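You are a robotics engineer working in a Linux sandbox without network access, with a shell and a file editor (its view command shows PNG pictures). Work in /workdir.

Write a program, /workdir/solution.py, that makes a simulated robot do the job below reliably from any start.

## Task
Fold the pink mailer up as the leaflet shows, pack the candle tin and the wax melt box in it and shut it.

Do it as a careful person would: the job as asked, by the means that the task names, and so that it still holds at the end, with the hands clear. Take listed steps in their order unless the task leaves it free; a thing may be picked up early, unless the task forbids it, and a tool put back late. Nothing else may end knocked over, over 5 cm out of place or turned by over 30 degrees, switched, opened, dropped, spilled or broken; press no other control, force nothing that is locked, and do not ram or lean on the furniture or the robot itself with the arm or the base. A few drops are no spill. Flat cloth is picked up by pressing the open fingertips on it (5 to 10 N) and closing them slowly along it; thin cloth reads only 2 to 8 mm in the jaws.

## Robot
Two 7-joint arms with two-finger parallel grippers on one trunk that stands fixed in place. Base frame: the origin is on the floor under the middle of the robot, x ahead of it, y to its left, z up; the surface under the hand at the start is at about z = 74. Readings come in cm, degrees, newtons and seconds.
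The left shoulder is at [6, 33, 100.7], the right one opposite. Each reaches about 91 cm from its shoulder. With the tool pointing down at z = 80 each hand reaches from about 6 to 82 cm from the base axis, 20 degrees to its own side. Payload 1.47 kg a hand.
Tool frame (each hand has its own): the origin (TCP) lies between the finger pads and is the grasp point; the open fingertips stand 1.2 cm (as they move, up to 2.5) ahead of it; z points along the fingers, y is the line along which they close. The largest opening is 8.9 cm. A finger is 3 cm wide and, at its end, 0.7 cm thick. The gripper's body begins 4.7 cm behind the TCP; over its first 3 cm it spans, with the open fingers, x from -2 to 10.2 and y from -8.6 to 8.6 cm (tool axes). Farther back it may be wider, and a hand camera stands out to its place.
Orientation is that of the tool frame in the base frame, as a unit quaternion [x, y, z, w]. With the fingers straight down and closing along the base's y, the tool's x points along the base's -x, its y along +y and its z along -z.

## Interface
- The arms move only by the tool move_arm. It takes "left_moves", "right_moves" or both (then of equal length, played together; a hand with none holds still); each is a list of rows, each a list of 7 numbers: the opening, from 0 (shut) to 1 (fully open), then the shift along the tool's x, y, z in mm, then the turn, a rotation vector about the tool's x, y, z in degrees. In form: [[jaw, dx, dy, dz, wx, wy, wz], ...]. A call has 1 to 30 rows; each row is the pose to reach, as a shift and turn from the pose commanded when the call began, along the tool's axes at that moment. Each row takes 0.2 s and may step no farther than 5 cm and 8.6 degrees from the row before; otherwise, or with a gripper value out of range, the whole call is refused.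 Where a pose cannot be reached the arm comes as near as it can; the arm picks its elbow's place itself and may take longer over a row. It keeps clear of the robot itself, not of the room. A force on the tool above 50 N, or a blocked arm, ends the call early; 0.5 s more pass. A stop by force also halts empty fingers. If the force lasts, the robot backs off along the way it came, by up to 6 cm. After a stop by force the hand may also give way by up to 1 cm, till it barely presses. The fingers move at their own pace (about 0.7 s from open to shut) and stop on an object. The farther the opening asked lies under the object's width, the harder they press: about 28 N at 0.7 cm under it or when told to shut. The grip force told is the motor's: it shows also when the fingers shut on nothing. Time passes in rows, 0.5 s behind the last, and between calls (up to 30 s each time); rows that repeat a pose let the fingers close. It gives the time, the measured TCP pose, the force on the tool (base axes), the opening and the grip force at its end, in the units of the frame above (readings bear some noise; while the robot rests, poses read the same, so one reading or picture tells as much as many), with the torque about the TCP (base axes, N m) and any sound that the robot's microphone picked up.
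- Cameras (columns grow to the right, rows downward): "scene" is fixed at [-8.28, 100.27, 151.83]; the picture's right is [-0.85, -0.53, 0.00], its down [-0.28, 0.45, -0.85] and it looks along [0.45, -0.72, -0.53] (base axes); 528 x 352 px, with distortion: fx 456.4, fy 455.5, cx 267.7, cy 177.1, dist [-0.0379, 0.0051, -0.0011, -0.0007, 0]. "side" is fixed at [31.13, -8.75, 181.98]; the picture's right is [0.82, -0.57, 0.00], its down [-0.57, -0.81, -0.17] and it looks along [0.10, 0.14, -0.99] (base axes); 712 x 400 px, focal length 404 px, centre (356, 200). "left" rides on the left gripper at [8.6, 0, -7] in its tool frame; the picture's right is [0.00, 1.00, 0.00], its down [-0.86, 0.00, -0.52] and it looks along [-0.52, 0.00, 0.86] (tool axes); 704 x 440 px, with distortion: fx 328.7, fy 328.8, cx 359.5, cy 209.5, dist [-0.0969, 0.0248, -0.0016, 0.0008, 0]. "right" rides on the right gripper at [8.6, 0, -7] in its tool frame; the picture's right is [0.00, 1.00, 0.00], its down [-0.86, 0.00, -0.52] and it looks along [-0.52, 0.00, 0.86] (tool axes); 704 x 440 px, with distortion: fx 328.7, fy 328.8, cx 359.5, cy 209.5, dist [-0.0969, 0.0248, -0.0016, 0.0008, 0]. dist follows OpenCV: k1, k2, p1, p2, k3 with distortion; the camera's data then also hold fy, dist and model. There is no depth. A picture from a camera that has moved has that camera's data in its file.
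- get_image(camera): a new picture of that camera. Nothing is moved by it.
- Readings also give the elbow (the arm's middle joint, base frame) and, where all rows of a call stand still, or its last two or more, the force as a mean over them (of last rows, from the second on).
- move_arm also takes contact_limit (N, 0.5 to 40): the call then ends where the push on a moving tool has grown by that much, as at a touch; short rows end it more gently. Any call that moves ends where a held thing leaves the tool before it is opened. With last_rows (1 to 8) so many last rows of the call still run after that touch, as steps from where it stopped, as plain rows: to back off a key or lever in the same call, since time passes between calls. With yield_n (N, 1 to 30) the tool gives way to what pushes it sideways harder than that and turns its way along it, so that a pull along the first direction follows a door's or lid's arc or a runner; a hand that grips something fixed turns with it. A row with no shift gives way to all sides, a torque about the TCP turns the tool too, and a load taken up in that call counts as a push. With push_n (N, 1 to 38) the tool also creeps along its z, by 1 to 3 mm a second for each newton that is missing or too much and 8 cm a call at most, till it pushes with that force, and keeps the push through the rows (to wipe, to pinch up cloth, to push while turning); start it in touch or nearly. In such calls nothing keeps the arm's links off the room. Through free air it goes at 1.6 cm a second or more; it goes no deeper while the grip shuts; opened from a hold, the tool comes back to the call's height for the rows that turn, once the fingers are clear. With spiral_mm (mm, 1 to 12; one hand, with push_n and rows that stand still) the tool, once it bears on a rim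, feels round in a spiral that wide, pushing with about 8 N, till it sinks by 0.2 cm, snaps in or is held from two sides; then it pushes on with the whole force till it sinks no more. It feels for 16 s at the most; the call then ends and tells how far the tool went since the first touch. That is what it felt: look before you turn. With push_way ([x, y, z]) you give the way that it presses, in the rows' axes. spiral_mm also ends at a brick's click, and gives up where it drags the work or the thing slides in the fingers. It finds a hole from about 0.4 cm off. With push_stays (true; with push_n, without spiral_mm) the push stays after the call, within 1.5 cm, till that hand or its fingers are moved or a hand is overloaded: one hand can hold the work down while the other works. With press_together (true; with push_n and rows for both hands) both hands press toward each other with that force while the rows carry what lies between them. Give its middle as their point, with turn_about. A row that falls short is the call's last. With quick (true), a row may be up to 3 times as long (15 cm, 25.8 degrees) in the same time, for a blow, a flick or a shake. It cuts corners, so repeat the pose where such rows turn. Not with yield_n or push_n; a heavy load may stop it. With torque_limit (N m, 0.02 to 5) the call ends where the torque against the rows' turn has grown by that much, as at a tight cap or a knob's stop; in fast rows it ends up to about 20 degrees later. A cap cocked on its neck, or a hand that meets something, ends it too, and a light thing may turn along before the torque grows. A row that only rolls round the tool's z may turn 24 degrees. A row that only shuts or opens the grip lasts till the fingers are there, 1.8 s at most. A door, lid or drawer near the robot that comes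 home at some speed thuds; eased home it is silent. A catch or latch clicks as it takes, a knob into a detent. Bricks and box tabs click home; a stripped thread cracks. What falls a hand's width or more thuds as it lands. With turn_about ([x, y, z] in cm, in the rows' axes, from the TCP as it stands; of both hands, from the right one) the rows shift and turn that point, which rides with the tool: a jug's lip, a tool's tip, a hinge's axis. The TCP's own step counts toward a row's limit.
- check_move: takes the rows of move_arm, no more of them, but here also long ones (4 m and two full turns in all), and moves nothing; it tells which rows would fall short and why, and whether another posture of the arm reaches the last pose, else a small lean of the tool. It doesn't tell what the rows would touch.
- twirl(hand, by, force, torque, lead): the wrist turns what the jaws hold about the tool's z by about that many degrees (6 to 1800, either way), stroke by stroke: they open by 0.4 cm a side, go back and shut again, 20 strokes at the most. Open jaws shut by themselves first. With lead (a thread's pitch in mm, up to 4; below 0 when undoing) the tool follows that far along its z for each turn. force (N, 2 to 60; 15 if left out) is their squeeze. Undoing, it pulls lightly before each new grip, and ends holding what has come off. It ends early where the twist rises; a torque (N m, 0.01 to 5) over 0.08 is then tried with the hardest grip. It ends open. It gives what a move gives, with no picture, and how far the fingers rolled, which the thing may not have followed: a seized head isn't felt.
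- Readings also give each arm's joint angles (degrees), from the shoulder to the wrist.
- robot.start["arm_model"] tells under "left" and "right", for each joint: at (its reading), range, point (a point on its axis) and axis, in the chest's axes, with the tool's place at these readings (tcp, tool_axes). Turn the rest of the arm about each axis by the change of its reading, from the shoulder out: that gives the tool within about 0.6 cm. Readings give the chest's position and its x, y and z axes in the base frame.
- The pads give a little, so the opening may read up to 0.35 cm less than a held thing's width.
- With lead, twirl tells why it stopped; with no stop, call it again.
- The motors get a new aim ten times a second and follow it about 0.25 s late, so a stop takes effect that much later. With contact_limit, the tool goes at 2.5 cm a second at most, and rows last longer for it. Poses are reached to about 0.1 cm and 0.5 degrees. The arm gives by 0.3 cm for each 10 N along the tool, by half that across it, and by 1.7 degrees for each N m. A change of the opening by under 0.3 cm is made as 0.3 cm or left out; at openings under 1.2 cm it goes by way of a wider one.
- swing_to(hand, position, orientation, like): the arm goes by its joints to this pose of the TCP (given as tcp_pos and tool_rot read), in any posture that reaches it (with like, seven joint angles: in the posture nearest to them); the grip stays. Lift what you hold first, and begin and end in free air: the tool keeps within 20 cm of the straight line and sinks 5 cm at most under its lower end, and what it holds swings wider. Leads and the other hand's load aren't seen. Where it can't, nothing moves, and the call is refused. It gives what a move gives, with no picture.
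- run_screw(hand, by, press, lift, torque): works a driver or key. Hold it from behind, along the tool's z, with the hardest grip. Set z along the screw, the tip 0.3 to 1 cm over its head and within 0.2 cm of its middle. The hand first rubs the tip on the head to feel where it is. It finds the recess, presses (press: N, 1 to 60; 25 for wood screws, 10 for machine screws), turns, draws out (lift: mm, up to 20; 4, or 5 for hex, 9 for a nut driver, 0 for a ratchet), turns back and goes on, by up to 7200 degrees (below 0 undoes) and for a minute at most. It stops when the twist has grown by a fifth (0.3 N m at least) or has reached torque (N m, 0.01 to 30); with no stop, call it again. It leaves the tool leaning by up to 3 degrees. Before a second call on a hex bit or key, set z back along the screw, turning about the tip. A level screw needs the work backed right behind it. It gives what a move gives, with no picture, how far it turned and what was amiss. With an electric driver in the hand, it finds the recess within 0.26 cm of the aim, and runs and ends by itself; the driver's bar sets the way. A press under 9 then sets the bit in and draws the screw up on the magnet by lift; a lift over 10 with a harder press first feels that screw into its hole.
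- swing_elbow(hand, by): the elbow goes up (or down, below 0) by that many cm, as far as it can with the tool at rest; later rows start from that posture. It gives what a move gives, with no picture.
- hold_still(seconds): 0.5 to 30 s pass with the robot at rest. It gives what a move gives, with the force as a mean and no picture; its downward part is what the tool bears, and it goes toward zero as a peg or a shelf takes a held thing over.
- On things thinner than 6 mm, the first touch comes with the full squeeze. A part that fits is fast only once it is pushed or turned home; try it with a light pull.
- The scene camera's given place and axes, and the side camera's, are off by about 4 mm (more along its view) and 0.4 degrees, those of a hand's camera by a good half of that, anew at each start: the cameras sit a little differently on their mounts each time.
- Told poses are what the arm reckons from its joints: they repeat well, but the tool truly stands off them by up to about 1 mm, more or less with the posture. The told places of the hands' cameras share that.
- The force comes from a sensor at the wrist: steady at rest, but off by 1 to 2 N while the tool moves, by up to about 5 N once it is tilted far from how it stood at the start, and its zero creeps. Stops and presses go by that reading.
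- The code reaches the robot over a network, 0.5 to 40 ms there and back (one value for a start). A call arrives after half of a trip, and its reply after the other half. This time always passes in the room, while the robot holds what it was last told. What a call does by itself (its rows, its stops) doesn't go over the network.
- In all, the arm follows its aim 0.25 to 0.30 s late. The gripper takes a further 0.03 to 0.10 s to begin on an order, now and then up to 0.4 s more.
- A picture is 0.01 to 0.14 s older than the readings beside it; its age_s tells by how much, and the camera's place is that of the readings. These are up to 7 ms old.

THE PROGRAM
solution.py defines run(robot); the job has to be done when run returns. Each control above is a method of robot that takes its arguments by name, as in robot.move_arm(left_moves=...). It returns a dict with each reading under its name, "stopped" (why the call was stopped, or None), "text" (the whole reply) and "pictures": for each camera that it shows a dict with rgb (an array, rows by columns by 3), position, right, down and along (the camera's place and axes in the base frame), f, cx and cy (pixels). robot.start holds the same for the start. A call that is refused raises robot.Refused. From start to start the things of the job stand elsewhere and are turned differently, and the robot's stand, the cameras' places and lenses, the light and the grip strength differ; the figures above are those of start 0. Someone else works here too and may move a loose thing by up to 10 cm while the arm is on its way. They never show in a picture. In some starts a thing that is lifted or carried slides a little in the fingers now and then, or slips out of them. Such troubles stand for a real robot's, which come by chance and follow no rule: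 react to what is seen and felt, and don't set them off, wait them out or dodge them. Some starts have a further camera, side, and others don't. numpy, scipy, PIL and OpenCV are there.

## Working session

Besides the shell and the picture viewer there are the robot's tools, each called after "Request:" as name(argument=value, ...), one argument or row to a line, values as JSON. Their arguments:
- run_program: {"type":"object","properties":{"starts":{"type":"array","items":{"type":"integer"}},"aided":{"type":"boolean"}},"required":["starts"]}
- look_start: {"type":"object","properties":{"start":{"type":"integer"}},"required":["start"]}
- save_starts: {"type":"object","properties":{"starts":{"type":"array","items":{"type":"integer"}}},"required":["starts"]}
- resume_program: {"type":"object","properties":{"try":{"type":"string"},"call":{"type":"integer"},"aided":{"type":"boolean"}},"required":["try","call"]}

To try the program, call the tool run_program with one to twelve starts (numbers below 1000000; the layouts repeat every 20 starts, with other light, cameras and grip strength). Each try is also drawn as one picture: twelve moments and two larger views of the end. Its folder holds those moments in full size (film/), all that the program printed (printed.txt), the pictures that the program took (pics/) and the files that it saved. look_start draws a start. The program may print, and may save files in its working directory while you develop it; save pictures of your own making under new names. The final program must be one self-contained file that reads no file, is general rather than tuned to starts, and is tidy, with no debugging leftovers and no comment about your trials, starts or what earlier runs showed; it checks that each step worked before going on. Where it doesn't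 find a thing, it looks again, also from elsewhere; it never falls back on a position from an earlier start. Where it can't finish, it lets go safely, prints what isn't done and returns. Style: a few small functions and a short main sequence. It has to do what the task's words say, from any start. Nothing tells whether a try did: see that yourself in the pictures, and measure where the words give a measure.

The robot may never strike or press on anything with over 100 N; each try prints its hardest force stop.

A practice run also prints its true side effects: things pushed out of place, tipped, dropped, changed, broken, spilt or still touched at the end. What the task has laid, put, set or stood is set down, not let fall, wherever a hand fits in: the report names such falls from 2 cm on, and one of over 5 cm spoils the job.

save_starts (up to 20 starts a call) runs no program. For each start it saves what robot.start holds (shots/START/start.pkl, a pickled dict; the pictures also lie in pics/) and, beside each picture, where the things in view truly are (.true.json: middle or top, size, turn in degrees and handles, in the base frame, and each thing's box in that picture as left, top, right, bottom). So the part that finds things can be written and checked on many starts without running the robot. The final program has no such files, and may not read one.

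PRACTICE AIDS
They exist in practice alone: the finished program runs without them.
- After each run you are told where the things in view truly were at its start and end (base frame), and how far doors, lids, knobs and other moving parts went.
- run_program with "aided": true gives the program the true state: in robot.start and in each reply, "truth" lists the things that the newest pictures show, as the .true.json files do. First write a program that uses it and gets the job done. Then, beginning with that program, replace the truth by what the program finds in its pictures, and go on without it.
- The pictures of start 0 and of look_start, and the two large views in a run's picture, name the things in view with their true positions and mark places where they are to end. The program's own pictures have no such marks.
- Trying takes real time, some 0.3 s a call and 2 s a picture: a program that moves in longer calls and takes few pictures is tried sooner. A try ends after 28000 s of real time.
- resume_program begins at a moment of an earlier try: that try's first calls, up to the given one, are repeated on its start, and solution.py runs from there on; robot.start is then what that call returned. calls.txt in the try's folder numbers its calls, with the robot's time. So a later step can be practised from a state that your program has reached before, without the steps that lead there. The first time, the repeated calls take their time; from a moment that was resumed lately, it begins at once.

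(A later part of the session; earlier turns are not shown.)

View /workdir/v/a.png

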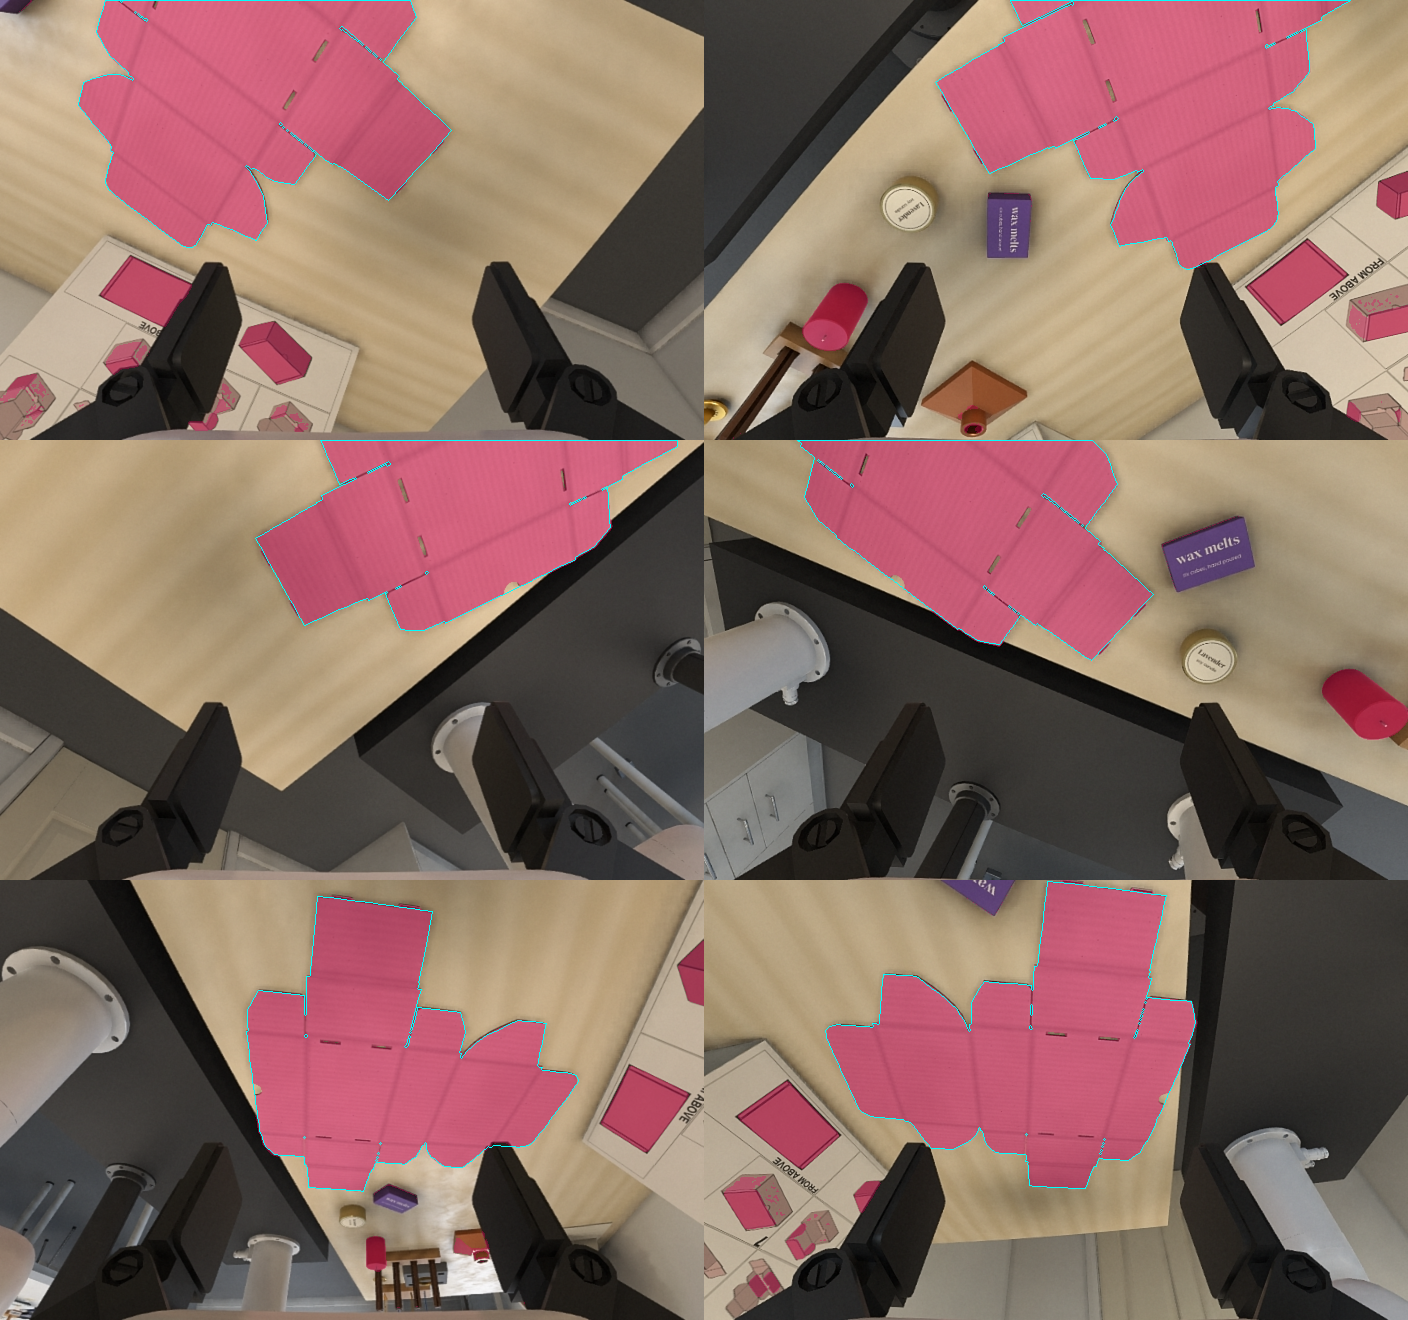

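```bash
cd /workdir; cat src/a_arms.py; cat src/b_eyes.py
```

```text
"""Folds the pink mailer, packs the candle tin and the wax melt box in it and shuts it.

Lengths are in cm, angles in degrees, forces in N. In the mailer's own frame u runs from the
front wall toward the lid, v to the left and h up. Card springs back, so every crease is bent
past its final angle. After each step the hand cameras measure the mailer anew.
"""
import re
from typing import NamedTuple

import cv2
import numpy as np
from scipy.ndimage import map_coordinates
from scipy.optimize import least_squares
from scipy.spatial.transform import Rotation

X, Y, Z = np.eye(3)
SIDE = {'left': 1, 'right': -1}
OTHER = {'left': 'right', 'right': 'left'}
TABLE = 74.0
OPEN = 8.88


class Trouble(Exception):
    """A step did not go as planned."""


# ---------------------------------------------------------------- geometry

def sin(angle):
    return np.sin(np.radians(angle))


def cos(angle):
    return np.cos(np.radians(angle))


def rot(axis, angle):
    return Rotation.from_rotvec(np.radians(angle) * np.asarray(axis, float)).as_matrix()


def turn_between(a, b):
    """Rotation vector from orientation a to b, in a's axes."""
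    return np.degrees(Rotation.from_matrix(a.T @ b).as_rotvec())


def tool(yaw, lean_u=0.0, lean_v=0.0):
    """Fingers down, the camera toward -u at yaw 0, the wrist leaning toward +u and +v."""
    return rot(Y, lean_u) @ rot(X, -lean_v) @ rot(Z, yaw) @ np.diag([-1.0, 1.0, -1.0])


def ray(angle):
    """Direction of a flap that lay along -u and has been raised by angle."""
    return np.array([-cos(angle), 0, sin(angle)])


class Frame:
    """An upright frame on the table; called with (u, v, h) it gives that point in base axes."""

    def __init__(self, x, y, yaw):
        self.x, self.y, self.yaw = x, y, yaw
        self.R = rot(Z, yaw)
        self.u, self.v = self.R @ X, self.R @ Y

    def __call__(self, u, v, h=0.0):
        return np.array([self.x, self.y, TABLE]) + self.R @ [u, v, h]

    def local(self, point):
        return (point - self(0, 0)) @ self.R

    def sub(self, u, v, yaw):
        return Frame(*self(u, v)[:2], self.yaw + yaw)


class Pose(NamedTuple):
    """A hand's TCP, its orientation and the gap between its jaws."""
    p: np.ndarray
    R: np.ndarray
    gap: float

    def by(self, shift):
        return self._replace(p=self.p + shift)

    def jaws(self, gap):
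        return self._replace(gap=gap)

    def about(self, point, axis, angle):
        turn = rot(axis, angle)
        return Pose(point + turn @ (self.p - point), turn @ self.R, self.gap)


def tip_length(gap):
    return np.interp(gap, np.linspace(0, OPEN, 9), [2.44, 2.5, 2.51, 2.46, 2.36, 2.21, 2.0, 1.68, 1.22])


def tip_at(point, R, gap, finger=0, x=0.0, back=0.0):
    """Pose with a finger's pad (+1 or -1; 0 is between them) at point, `back` behind its tip."""
    return Pose(point - R @ [x, finger * gap / 2, tip_length(gap) - back], R, gap)


def tip_on(point, push, R, gap, finger=0, x=0.0):
    """Pose whose finger (0: either) just touches the plane through point that faces `push`."""
    corners = np.array([(a, s * (gap / 2 + out), -back) for a in (-1.55, 1.55)
                        for s in ((finger,) if finger else (1, -1))
                        for out, back in ((0, 0), (0.7, 0), (1.3, 0.8))])
    middle = np.array([x, finger * (gap / 2 + 0.35), 0])
    ahead = ((corners - middle) @ R.T @ push).max()
    return Pose(point - R @ (middle + tip_length(gap) * Z) - ahead * push, R, gap)


# ---------------------------------------------------------------- arms

def rows_between(a, b, step):
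    """How many rows the way from pose a to pose b needs."""
    way, turn = np.linalg.norm(b.p - a.p), turn_between(a.R, b.R)
    rolls = way < 1e-6 and np.linalg.norm(turn[:2]) < 1e-3
    return int(max(1, np.ceil(max(way / step, np.linalg.norm(turn) / (23 if rolls else 8.3)) - 1e-6)))


def blend(a, b, t):
    return Pose(a.p + t * (b.p - a.p), a.R @ rot(turn_between(a.R, b.R), t), a.gap + t * (b.gap - a.gap))


class Arms:
    """Moves the hands through poses given in base axes."""

    def __init__(self, robot):
        self.robot, self.last, self.pressing = robot, robot.start, set()
        self.pose = {h: self.measured(h, self.opening(h)) for h in SIDE}

    def measured(self, hand, gap):
        return Pose(np.array(self.last[hand + '_tcp_pos'], float),
                    Rotation.from_quat(self.last[hand + '_tool_rot']).as_matrix(), gap)

    def force(self, hand):
        return np.array(self.last.get(hand + '_mean force', self.last[hand + '_force']))

    def moment(self, hand):
        return np.array(self.last[hand + '_moment'])

    def opening(self, hand):
        return self.last[hand + '_opening']

    def grip(self, hand):
        return self.last[hand + '_grasp_force']

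    def joints(self, hand):
        return self.last[hand + '_joint angles']

    def wait(self, seconds):
        self.last = self.robot.hold_still(seconds=seconds)

    def picture(self, camera):
        return self.robot.get_image(camera=camera)['pictures'][camera]

    def swing(self, hand, goal, like):
        self.last = self.robot.swing_to(hand=hand, position=goal.p.tolist(), like=[float(q) for q in like],
                                        orientation=Rotation.from_matrix(goal.R).as_quat().tolist())
        self.pose[hand] = self.measured(hand, self.pose[hand].gap)

    def go(self, hand, *poses, **options):
        return self.move({hand: poses}, **options)

    def move(self, paths, step=4.5, holding=False, **options):
        """Plays the hands' paths together. True if a touch, or the loss of what is held, ended them."""
        rows = {h: [self.pose[h]] for h in paths}
        for goals in zip(*paths.values()):
            starts = [rows[h][-1] for h in paths]
            count = max(rows_between(a, b, step) for a, b in zip(starts, goals))
            for h, a, b in zip(paths, starts, goals):
                rows[h] += [blend(a, b, (k + 1) / count) for k in range(count)]
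        rows = {h: poses[1:] for h, poses in rows.items()}
        while any(rows.values()):
            why = self.send({h: poses[:30] for h, poses in rows.items()}, options)
            if 'held thing' in why and not holding:
                done = int(re.search(r'row (\d+)', self.last['text']).group(1)) - 1
                return self.move({h: poses[done:] for h, poses in rows.items()}, step, **options)
            if 'held thing' in why or 'as was asked' in why:
                return True
            if why:
                raise Trouble(why)
            rows = {h: poses[30:] for h, poses in rows.items()}
        return False

    def send(self, rows, options):
        """One call of move_arm; keeps track of the poses that the robot now holds."""
        moves = {h + '_moves': [[float(np.clip(q.gap / OPEN, 0, 1)),
                                 *(10 * (q.p - self.pose[h].p) @ self.pose[h].R).tolist(),
                                 *turn_between(self.pose[h].R, q.R).tolist()] for q in poses]
                 for h, poses in rows.items()}
        self.last = self.robot.move_arm(**moves, **options)
        why = self.last['stopped'] or ''
        for h in SIDE if why else rows:
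            asked = rows[h][-1] if h in rows else self.pose[h]
            got, load = self.measured(h, asked.gap), np.linalg.norm(self.force(h))
            off, skew = np.linalg.norm(got.p - asked.p), np.linalg.norm(turn_between(asked.R, got.R))
            crept = 'push_n' in options or h in self.pressing
            self.pose[h] = got if why or crept or (load < 2.5 and (off > 0.15 or skew > 0.7)) else asked
            if 'push_n' in options:
                self.pressing.add(h)
            elif load < 2.5 or why:
                self.pressing.discard(h)
            if not (why or crept) and (off > 1 + 0.1 * load or skew > 4):
                why = f'the {h} hand fell short'
        return why

    def lift(self, hand, height):
        self.go(hand, self.pose[hand].by(height * Z))

    def feel(self, hand, shift, force=4):
        """Moves slowly until the hand touches something. True if it did."""
        return self.go(hand, self.pose[hand].by(shift), step=0.2, contact_limit=force)

    def bear(self, hand, force, reach=2.0):
        """Lowers the hand onto what is under it. Gives the touch pose and the shift that presses with force."""
        if not self.feel(hand, -reach * Z, 5):
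            raise Trouble(f'nothing under the {hand} hand')
        touch, before = self.pose[hand], self.force(hand)[2]
        self.go(hand, *[touch.by(-0.6 * Z)] * 3)
        f = self.force(hand)
        depth = 0.6 + (force - f[2]) / np.clip((f[2] - before) / 0.6, 10, 30)
        aside = f * [1, 1, 0] / max(f[2], 5) * force / 16
        return touch, aside * min(1, 0.5 / (np.linalg.norm(aside) + 1e-9)) - depth * Z

    def press(self, hand, force):
        touch, shift = self.bear(hand, force)
        self.go(hand, *[touch.by(shift)] * 2)


# ---------------------------------------------------------------- the mailer's shape

def blank():
    """Each panel's parent, a point on its crease, the crease's axis and its outline when flat."""
    def strip(u0, u1, v0, v1):
        return [(u0, v0), (u1, v0), (u1, v1), (u0, v1)]

    tuck = [(23.51, 7.75), (27.8, 7.75), (28.8, 7.5), (29.5, 6.8), (29.75, 5.8)]
    ear = [(5.95, 9), (12.3, 9), (12.1, 11.8), (10.7, 14.2), (5.95, 14.2)]
    wing = [(12.8, 8.2), (22.8, 8.2), (20.8, 14.2), (17.45, 14.2), (14.7, 11.9), (13.75, 10.75), (13.1, 9.5)]
    inner = [(-5.4, 16.91), (5.4, 16.91), (5.05, 23.65), (-5.05, 23.65)]
    panels = {'base': (None, (0, 0), Y, strip(-5.65, 5.65, -9.33, 9.33)),
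              'front wall': ('base', (-5.65, 0), Y, strip(-12.5, -5.65, -9, 9)),
              'back wall': ('base', (5.65, 0), -Y, strip(5.65, 12.55, -9, 9)),
              'lid': ('back wall', (12.55, 0), -Y, strip(12.55, 23.51, -8.2, 8.2)),
              'tuck flap': ('lid', (23.51, 0), -Y, tuck + [(u, -v) for u, v in tuck[::-1]])}
    for side, s in SIDE.items():
        for name, parent, crease, outline in (
                ('front ear', 'front wall', 9, [(-u, v) for u, v in ear]),
                ('back ear', 'back wall', 9, ear),
                ('outer wall', 'base', 9.33, strip(-5.8, 5.8, 9.33, 16.23)),
                ('wall top', side + ' outer wall', 16.23, strip(-5.45, 5.45, 16.23, 16.91)),
                ('inner wall', side + ' wall top', 16.91, inner),
                ('lid wing', 'lid', 8.2, wing)):
            panels[f'{side} {name}'] = parent, (0, s * crease), s * X, [(u, s * v) for u, v in outline]
    return {name: (parent, np.array([*crease, 0.15]), axis, dotted(outline))
            for name, (parent, crease, axis, outline) in panels.items()}


def dotted(outline):
    corners = np.array([(u, v, 0.15) for u, v in outline])
    return np.vstack([np.linspace(a, b, int(np.linalg.norm(b - a)) + 1, endpoint=False)
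                      for a, b in zip(corners, np.roll(corners, -1, 0))])


PANELS = blank()
PLACE = ['x', 'y', 'yaw']


def shape(state):
    """The panels' outlines and normals, for a state that holds the mailer's place and its creases' angles."""
    placed = {None: (rot(Z, state['yaw']), np.array([state['x'], state['y'], TABLE]))}
    panels = []
    for name, (parent, crease, axis, outline) in PANELS.items():
        R, t = placed[parent]
        if state.get(name):
            fold = rot(axis, state[name])
            R, t = R @ fold, t + R @ (crease - fold @ crease)
        placed[name] = R, t
        panels.append((outline @ R.T + t, R[:, 2]))
    return panels


# ---------------------------------------------------------------- pictures

class View:
    """A picture, its camera and what is pink in it. error is the camera's shift and turn on its mount."""

    def __init__(self, picture, error=np.zeros(6)):
        self.camera, self.error = picture, error
        self.log = np.log(cv2.GaussianBlur(picture['rgb'].astype(np.float32), (0, 0), 0.8) + 4)
        red, green, blue = np.moveaxis(self.log, 2, 0)
        self.dark = red < np.log(42)
        self.pink = (red + blue - 2 * green > 0.11) & (green - blue > -0.15) & (red - green > 0.22) & ~self.dark
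        self.weight = np.where(self.pink, 1, np.where(self.dark, -0.1, -0.7)).astype(np.float32)
        self.depth = signed_distance(self.pink)

    def place(self):
        axes = np.array([self.camera[k] for k in ('right', 'down', 'along')], float).T
        return self.camera['position'] + axes @ self.error[:3], axes @ rot(self.error[3:], 1)

    def pixels(self, points):
        c, (eye, axes) = self.camera, self.place()
        seen = (points - eye) @ axes
        x, y = np.moveaxis(seen[..., :2] / np.maximum(seen[..., 2:], 0.5), -1, 0)
        k1, k2, p1, p2 = c.get('dist', [0] * 5)[:4]
        r2 = np.minimum(x * x + y * y, 3)
        gain = 1 + k1 * r2 + k2 * r2 * r2
        x, y = x * gain + 2 * p1 * x * y + p2 * (r2 + 2 * x * x), y * gain + p1 * (r2 + 2 * y * y) + 2 * p2 * x * y
        return np.clip(np.stack([c['cx'] + c['f'] * x, c['cy'] + c.get('fy', c['f']) * y], -1), -2000, 2000)

    def sample(self, image, points, outside=np.nan):
        """The image's values where these points show."""
        return map_coordinates(image.astype(np.float32), np.moveaxis(self.pixels(points), -1, 0)[::-1],
                               order=1, cval=outside)

    def faces(self, panels):
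        """Outlines of the panels' faces that look toward the camera."""
        eye = self.place()[0]
        return np.vstack([edge + 0.15 * normal * np.sign((eye - edge[0]) @ normal) for edge, normal in panels])

    def silhouette(self, panels):
        mask = np.zeros(self.pink.shape, np.uint8)
        corners = np.round(16 * self.pixels(self.faces(panels))).astype(np.int32)
        for outline in np.split(corners, np.cumsum([len(edge) for edge, _ in panels])[:-1]):
            cv2.fillPoly(mask, [outline], 1, shift=4)
        return mask


def signed_distance(mask):
    """Pixels from the mask's border, negative inside."""
    inside, outside = (cv2.distanceTransform(m.astype(np.uint8), cv2.DIST_L2, 5) for m in (mask, ~mask))
    return np.where(mask, 0.5 - inside, outside - 0.5)


def overlap(views, state):
    """Pink pixels that the mailer would cover in this state, less the others."""
    panels = shape(state)
    return sum(cv2.sumElems(view.weight * view.silhouette(panels))[0] for view in views)


def climb(views, state, steps, halvings=4):
    """Pattern search for the state with the best overlap. Gives that overlap and the state."""
    best = overlap(views, state)
    for scale in 0.5 ** np.arange(halvings):
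        before = None
        while before != best:
            before = best
            for key, step in steps.items():
                for sign in (1, -1):
                    trial = {**state, key: state.get(key, 0) + sign * scale * step}
                    score = overlap(views, trial)
                    if score > best + 5:
                        best, state = score, trial
    return best, state


def refine(views, state, creases, cameras=()):
    """Fits the silhouette's border to the pink border. Each error in cameras is fitted too, in place."""
    keys = PLACE + list(creases)
    first = np.concatenate([[state.get(k, 0) for k in keys], *cameras])
    spread = np.array([5, 5, 10] + [10] * len(creases) + [0.25] * 6 * len(cameras))

    def unpack(values):
        for error, part in zip(cameras, values[len(keys):].reshape(-1, 6)):
            error[:] = part
        return {**state, **dict(zip(keys, values))}

    def misfit(values, chosen):
        panels = shape(unpack(values))
        gaps = [view.sample(view.depth, view.faces(panels)[seen], 30) for view, seen in zip(views, chosen)]
        return np.concatenate([*gaps, (values - first) / spread])

    values = first
    for scale in (4, 1.5, 0.7):
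        chosen = [border(view, shape(unpack(values))) for view in views]
        values = least_squares(misfit, values, loss='cauchy', f_scale=scale, max_nfev=12, args=(chosen,),
                               jac=lambda at, *args: slopes(misfit, at, spread / 100, *args)).x
    return unpack(values)


def slopes(function, at, steps, *args):
    base = function(at, *args)
    return np.array([(function(at + shift, *args) - base) / shift.sum() for shift in np.diag(steps)]).T


def border(view, panels):
    """Which outline points lie on the silhouette's border, clear of the fingers."""
    points = view.faces(panels)
    solid = cv2.morphologyEx(view.silhouette(panels), cv2.MORPH_CLOSE, np.ones((5, 5), np.uint8))
    inside = view.sample(signed_distance(solid > 0), points)
    hidden = view.sample(cv2.blur(view.dark.astype(np.float32), (9, 9)), points)
    return (inside > -1.6) & (hidden < 0.3)
```

```bash
cd /workdir; cat dev/lib1.py; cat dev/lib2.py
```

```text
DBG = ''
def turned(pose, P, axis, deg):
    Q = rot(axis, deg); return (P + Q @ (pose[0] - P), Q @ pose[1], pose[2])
def sub(M, u, v, yaw): p = M(u, v); return Frame(p[0], p[1], M.yaw + yaw)
def locate(b, tag='', cams=('scene',)):
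    T = angles(b, tag, cams) if tag else truth(b, cams); b.ang = {**getattr(b, 'ang', {}), **{n: t['now'] for n, t in T.items() if 'now' in t}}; m = T['pink mailer']; c = np.array(m['centre'][:2]); ys = []
    for n, t in T.items():
        if n.endswith('outer wall'): d = (np.array(t['pivot'][:2]) - c) * (1 if n[0] == 'l' else -1); ys.append(np.degrees(np.arctan2(d[1], d[0])) - 90)
    return Frame(*c, np.mean(ys + [m['yaw'] + 90]))
def bear(b, h, force, reach=1.5):
    """Lower until touch, then press with force. Returns (touch pose, offset of the pressing command)."""
    if not b.move(**{h: (b.cmd[h][0] - reach * Z, None, None)}, contact_limit=5, step=0.2): print('no touch')
    p = b.cmd[h][0]; f0 = b.force(h)[2]
    b.move(**{h: [(p - 0.6 * Z, None, None)] * 3})
    f = b.force(h); k = np.clip((f[2] - f0) / 0.6, 10, 30); d = 0.6 + (force - f[2]) / k
    side = np.array([f[0], f[1], 0]) / max(f[2], 5) * force / 16
    return p, -d * Z + side * min(1, 0.5 / (np.linalg.norm(side) + 1e-9))
def press(b, h, P, R, force=15, high=6):
    b.move(**{h: [at(P + high * Z, R, 0.0), at(P + 0.8 * Z, R, 0.0)]})
    p, d = bear(b, h, force, 2.0)
    b.move(**{h: [(p + d, None, None)] * 3}); print('press', h, b.force(h))
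def wait(b, s): b.call('hold_still', seconds=s)
def moment(b, h): return np.array(b.last[h + '_moment'])
def prise(b, h, F, L, yaw, th0=0.0, top=45, dwell=1, force=20):
    """F: origin on the crease, +u from the flap toward its parent. yaw: local camera yaw (90 or 270)."""
    o = 1 if yaw % 360 == 90 else -1; e = F.R @ X
    pad = 0.0 if th0 == 0 else 0.3
    s = L * np.sin(np.radians(th0)); C = np.array([pad + 0.6, 0, 0.3]); tilt = -1.8 if th0 == 0 else 0.0
    def span(l):
        Q = rot(Y, l); a = Q @ X; c = C + Q @ [-0.6, 0, s] - [0, 0, 0.15]
        return a @ c + np.sqrt((a @ c) ** 2 - c @ c + L * L)
    def pose(l, d, extra):
        R = F.R @ T(yaw, l + tilt, 0); w = span(l); j = (span(0) + extra) / 8.88 if l < 25 or top < 30 else (span(top) + extra) / 8.88
        p = at(F(*(C + rot(Y, l) @ [-0.6, 0, 0])) + d, R, (w + max(extra, -0.2)) / 8.88, -o)[0]
        return (p, R, j)
    b.move(**{h: [pose(0, 8 * Z, 0.4), pose(0, 0.6 * Z, 0.4), STAY]}); f0, m0 = b.force(h), moment(b, h)
    b.move(**{h: pose(0, -1 * Z, 0.4)}, contact_limit=4, step=0.2)
    z = (b.cmd[h][0] - pose(0, 0 * Z, 0.4)[0]) * Z; f1 = b.force(h) - f0; d1 = z - 0.45 * Z
    b.move(**{h: [pose(0, d1, 0.4)] * 3}); f, m = b.force(h) - f0, moment(b, h) - m0
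    k = np.clip((f[2] - f1[2]) / 0.45 * 1.15, 12, 40); d = d1 - (force - f[2]) / k * Z + np.array([f[0], f[1], 0]) / max(f[2], 5) * force / 30
    lever = ((F.R.T @ m)[1] + 0.02 * (f @ e)) / max(f[2], 5) / 0.035
    if th0 == 0: dt = np.clip((lever + 0.4) * 0.6, -0.5, 1.0); tilt += dt; d = d - 0.06 * dt * Z
    out = f'  prise k={k:.0f} lever={lever:.2f}'; sq = -0.55; rd = lambda: f' | f={F.R.T @ b.force(h)} o={b.last[h + "_opening"]} g={b.last[h + "_grasp_force"]}'
    b.move(**{h: [pose(0, d1, 0.4), pose(0, d1, -0.1), STAY, pose(0.3, (d + d1) / 2, -0.1), pose(0.6, d, sq), STAY]})
    out += rd()
    why = b.move(**{h: [pose(l, d + e * min(0.7, l / 10, 0.2 + l / 50), sq) for l in [*np.arange(1.5, 24, 1.5), *np.linspace(24, top, 8 if top > 30 else 2)]] + [STAY] * 7}, watch=True)
    if not why and dwell > 1: wait(b, dwell - 1)
    if why or b.last[h + '_grasp_force'] < 3:
        print('FAILED', out + rd())
        b.move(**{h: [(b.cmd[h][0] + 3 * Z, None, 0.95), pose(0, 9 * Z, 1.4)]}); return False
    back = max(2, top - 0.42 * (top + th0) - 4)
    b.move(**{h: [pose(l, d + 0.4 * e, sq) for l in np.linspace(top, back, 5)[1:]] + [pose(back, (d + z) / 2, 0.3), pose(back, z + 0.3 * Z, 1.4), pose(back, z + 0.5 * Z, 1.4), pose(back, 6 * Z, 1.4), pose(0, 9 * Z, 1.4)]})
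    return True
def seize(b, h, F, L, yaw, th0, lean=-15, s=3.2):
    s = min(s, L * np.sin(np.radians(th0)) + 0.1)
    o = 1 if yaw % 360 == 90 else -1; R = F.R @ T(yaw, lean, 0)
    def pose(th, extra=0.0, up=0.0):
        a = np.radians(th); m = np.radians(90 + lean - th)
        E = F(-L * np.cos(a) - 0.15 * np.sin(a), 0, 0.15 + L * np.sin(a) - 0.15 * np.cos(a) + up)
        w = s * np.tan(m) + 0.3 / np.cos(m) if m > 0.01 else 0.0
        return at(E, R, (w + 2 * extra) / 8.88, o, back=s, out=-extra)
    b.move(**{h: [pose(th0, 1.5, 7), pose(th0, 1.5), pose(th0, 0.4)] + [pose(a, 0, -0.2) for a in np.linspace(th0, 90 + lean, 7)] + [STAY] * 2})
PITCH = 22
SIDE = {'left': 1, 'right': -1}
def heading(R): return np.degrees(np.arctan2(-R[1, 0], -R[0, 0]))
def home(b, h, M, yaw, where=(-2, 24, 20)):
    """Swing the hand, elbow up, to its waiting place beside the mailer."""
    s = SIDE[h]; p = M(where[0], s * where[1], where[2]); R = M.R @ T(yaw); az = np.degrees(np.arctan2(p[1] - 33 * s, p[0] - 6))
    q7 = (s * (M.yaw + yaw - az)) % 360 - 180; q = b.last[h + '_joint angles']
    if b.cmd[h][0][2] < 86: b.move(**{h: (np.r_[b.cmd[h][0][:2], 86], None, None)})
    if abs(q[2]) < 45 and abs(q[4]) < 100 and abs(q[6] - q7) < 60: b.move(**{h: (p, R, None)}); return
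    b.call('swing_to', hand=h, position=list(map(float, p)), orientation=list(map(float, Rot.from_matrix(R).as_quat())), like=[-s * az, 5, 0, 120, 0, 60, float(q7)])
    b.cmd[h] = b.pose(h)
def drag(b, M, G):
    for _ in range(5):
        far = max(np.linalg.norm(G(6, v) - M(6, v)) for v in (-12, 12))
        if np.abs((G.o - M.o) * [1, 0.5, 0]).max() < 0.7 and abs(G.yaw - M.yaw) < 3: break
        u = np.clip(50 - (M.o[0] + G.o[0]) / 2, 0, 9); gain = min(1.3 + 0.4 / far, 14 / far)
        def both(F, z): return {h: at(F(u, 11.5 * SIDE[h], z), F.R @ T(180), 0.0) for h in HANDS}
        b.move(**{h: [both(M, 4)[h], both(M, 0.6)[h]] for h in HANDS})
        b.move(**{h: [STAY] * 3 for h in HANDS}, push_n=7)
        z = {h: b.cmd[h][0][2] - both(M, 0)[h][0][2] for h in HANDS}
        way = [Frame(*(M.o + t * (G.o - M.o))[:2], M.yaw + t * (G.yaw - M.yaw)) for t in np.linspace(0, gain, int(gain * far / 1.0) + 3)[1:]]
        b.move(**{h: [both(F, z[h])[h] for F in way] + [STAY] for h in HANDS}, push_n=7)
        b.move(**{h: (b.cmd[h][0] + 10 * Z, None, None) for h in HANDS}); M = locate(b)
    return M
def touch(P, n, R, j, side=0, x=0.0):
    """Pose whose finger (side; 0 = both) touches the plane through P from outside; n points into the card."""
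    g = 4.44 * j; t = tiplen(j)
    K = np.array([(a, s * (g + y), t - d) for a in (-1.55, 1.55) for s in ((side,) if side else (1, -1)) for y, d in ((0, 0), (0.7, 0), (1.3, 0.8))])
    ref = np.array([x, side * (g + 0.35), t])
    return (P - R @ ref - n * ((K - ref) @ R.T @ n).max(), R, j)
def hold(b, h, P, R, force=15):
    q = touch(P, -Z, R, 0.0)
    b.move(**{h: [(q[0] + 9 * Z, R, 0.0), (q[0] + 0.7 * Z, R, 0.0)]})
    p, d = bear(b, h, force, 2.0)
    b.move(**{h: [(p + d, None, None)] * 2})
def lift(b, h, by=10): b.move(**{h: (b.cmd[h][0] + by * Z, None, None)})
def ray(a): return np.array([-np.cos(np.radians(a)), 0, np.sin(np.radians(a))])
def nudge(F, yaw, E, a, lean, s, j=0.0, deeper=0.0, pitch=0.0):
    """Leading finger against a flap of angle a whose edge is at E (in F), reaching s past that edge."""
    e = max(a, 90 + lean); n = ray(e + 90)
    return touch(F(*(E - 0.15 * ray(a + 90) - s * ray(e) + deeper * n)), F.R @ n, F.R @ T(yaw, lean, pitch), j, -1 if yaw % 360 == 90 else 1)
def front_wall(b, M):
    F = sub(M, -5.65, -3.2, 0); R = F.R @ T(270, -22, 0); C = np.array([0, 0, 0.15])
    def pose(a, deeper=0.0):
        s = np.interp(a, [0, 40], [2.0, 1.6]); P = C + (deeper - 0.15) * ray(a + 90)
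        if a < 68: return at(F(*(P + 6.85 * ray(a))), R, 0.5, -1, back=s, out=-deeper * (a < 45))
        return at(F(*(P + (6.85 - s) * ray(a))), R, 0.5, -1)
    q = pose(0); out = -F.R @ X
    b.move(right=[(q[0] + 2.2 * out + 9 * Z, R, 0.5), (q[0] + 2.2 * out, R, 0.5), (q[0] + 0.5 * out, R, 0.5)] + [pose(a, 0.2) for a in [*np.arange(0, 50, 5), *np.linspace(50, 130, 9), 136, 140]] + [STAY])
    wait(b, 7); print('front', b.force('right'))
    b.move(right=[pose(a) for a in np.linspace(130, 70, 7)]); lift(b, 'right', 9)
def back_wall(b, M):
    g = (*b.cmd['left'], 0.0); H = M(23.51, 0, 0.15); C = M(5.65, 0, 0.15)
    def pose(a, w, r=17.86):
        q = turned(g, H, -M.R @ Y, w - 75); return (q[0] + C + r * M.R @ ray(180 - a) - H, q[1], 0.0)
    w = lambda a: np.interp(a, [0, 75, 140], [75, 100, 103])
    r = 17.9
    for a0, a1 in ((0, 120), (120, 143)):
        b.move(left=[pose(a, w(a), r) for a in np.linspace(a0, a1, int((a1 - a0) / 5) + 1)[1:]] + [STAY])
    wait(b, 7)
    b.move(left=[pose(a, 103, r) for a in np.linspace(135, 83, 9)] + [pose(83, 90, r), STAY])
    b.move(left=[(None, None, 0.4)] * 2 + [(b.cmd['left'][0] + 6 * Z, None, 0.4)])
def ear(b, h, M, end, wall, top=140, dwell=5):
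    """end: -1 front, +1 back. wall: that wall's angle."""
    s = SIDE[h]; up = M.R @ (ray(wall) * [-end, 1, 1]); inward = M.R @ (ray(wall + 90) * [-end, 1, 1]); out = s * M.R @ Y
    H = M(end * 5.65, s * 9, 0.15) + 3.6 * up
    def pose(a, off=0.0):
        c, n = np.cos(np.radians(a)), np.sin(np.radians(a)); N = c * inward - n * out
        R = M.R @ rot(Z, s * end * np.interp(a, [60, 160], [0, 20])) @ T(90 * s, 0, 58 * s)
        return touch(H + 3.8 * (c * out + n * inward) - (0.15 + off) * N, N, R, 0.0, x=1.55)
    q = pose(0, 0.9)
    b.move(**{h: [(q[0] + 8 * out + 6 * Z, q[1], 0.0), (q[0] + 3 * out + 1 * Z, q[1], 0.0), q] + [pose(a) for a in np.linspace(0, top, 13)] + [STAY]})
    wait(b, dwell); q = pose(70, 0.5)
    b.move(**{h: [pose(a) for a in np.linspace(top, 70, 6)] + [(q[0] + 7 * out + 4 * Z, q[1], 0.0)]})
def upright(b, h, M, front, back):
    s = SIDE[h]
    def pose(t, d=0.0):
        (u0, h0), (u1, h1) = [(5.65 + 5.7 * np.cos(a) - 4.1 * np.sin(a), 0.15 + 5.7 * np.sin(a) + 4.1 * np.cos(a)) for a in np.radians([front + t * (92 - front), back + t * (92 - back)])]
        R = M.R @ T(270 * s, -np.degrees(np.arctan2(h1 - h0, u0 + u1)), 6 * s)
        return at(M((u1 - u0) / 2, 9.4 * s, (h0 + h1) / 2) + d, R, min(1.0, (u0 + u1 - 1.0) / 8.88))
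    b.move(**{h: [pose(0, 5 * Z), pose(0, 0.7 * Z), STAY]}); m0 = moment(b, h)
    p, d = bear(b, h, 14); d = (d + p - pose(0)[0]) * Z; print('dz', p[2] - pose(0)[0][2], d, b.force(h), M.R.T @ (moment(b, h) - m0))
    b.move(**{h: [pose(t, d) for t in np.linspace(0, 1, 6)] + [STAY] * 2}); print(b.force(h), M.R.T @ (moment(b, h) - m0), b.last[h + '_opening'])
def side_wall(b, h, M, th0=18, other=None, walls=None):
    s = SIDE[h]; F = sub(M, 0.5, 9.33 * s, -90 * s); yaw = 90 * s % 360; o = 1 if yaw == 90 else -1
    def edge(a, be): return np.array([0, 0, 0.15]) + 6.9 * ray(a) + 0.68 * ray(a + max(min(12, be / 4), be - 130)) + 6.74 * ray(a + be)
    def pose(a, be, lean, over, j=0.0, deeper=0.0): return nudge(F, yaw, edge(a, be), a + be, lean, over, j, deeper, -s * np.interp(be, [110, 150], [0, PITCH]))
    def astride(be, lean, over, gap):
        j = 0.5
        for _ in range(6):
            p, R, _j = pose(90, be, lean, over, j); u = min(F.inv(p + R @ [x, o * 4.44 * j, tiplen(j)])[0] * -1 for x in (-1.55, 1.55)) * -1
            j = float(np.clip(j + (u + 0.15 + gap) / 8.88 / np.cos(np.radians(lean)), 0, 1))
        return pose(90, be, lean, over, j)
    q = pose(0, th0, -25, 1.0, deeper=-1.0)
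    b.move(**{h: [(q[0] + 9 * Z, q[1], 0.0), (q[0] + 2 * Z, q[1], 0.0), (q[0] + 0.6 * Z, q[1], 0.0), pose(0, th0, -25, 1.0)] + [pose(a, th0 + 42 * min(1, a / 70), np.interp(a, [0, 30], [-25, -35]), np.interp(a, [0, 25], [1.0, 2.5]), np.interp(a, [30, 70], [0, 0.72]), deeper=0.15) for a in [*np.arange(3, 24, 3), *np.linspace(24, 90, 10)]] + [STAY]})
    P = lambda be: astride(be, np.interp(be, [75, 135], [-35, 0]), 2.5, np.interp(be, [65, 90], [0.8, 0.0]))
    b.move(**{h: [P(be) for be in np.linspace(68, 110, 7)] + [STAY]}); angles(b, 'B', (h,))
    if other:
        b.move(**{other: [(b.cmd[other][0] + 11 * Z, None, None)]}); upright(b, other, M, *walls); angles(b, 'U', (h,))
    q = P(150); tip = F.inv(q[0] + q[1] @ [0, 0, tiplen(q[2])])
    b.move(**{h: [P(be) for be in np.linspace(110, 150, 7)[1:]] + [at(F(max(w, 1) / 2 - 0.15, 0, z), q[1], w / 8.88) for w, z in zip(np.linspace(q[2] * 8.88, 0.75, 7), np.linspace(tip[2], 2.7, 7))] + [STAY]}); angles(b, 'D', (h,)); print(b.last[h + '_opening'], b.last[h + '_grasp_force'])
    for n in range(3):
        b.heard = ''
        b.move(**{h: [STAY] * 25}, push_n=38, push_way=list(q[1].T @ -Z)); print(F.inv(point(b, h)), b.last[h + '_opening'], b.last[h + '_grasp_force'], b.force(h))
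        b.move(**{h: (b.cmd[h][0] + 1.4 * Z, None, None)}); angles(b, 'Q', (h,))
        if 'click' in b.heard: return
    raise Short('no click')
def let_go(b, h):
    b.move(**{h: [(None, None, 0.3), (b.cmd[h][0] + 9 * Z, None, 0.3)]})
```

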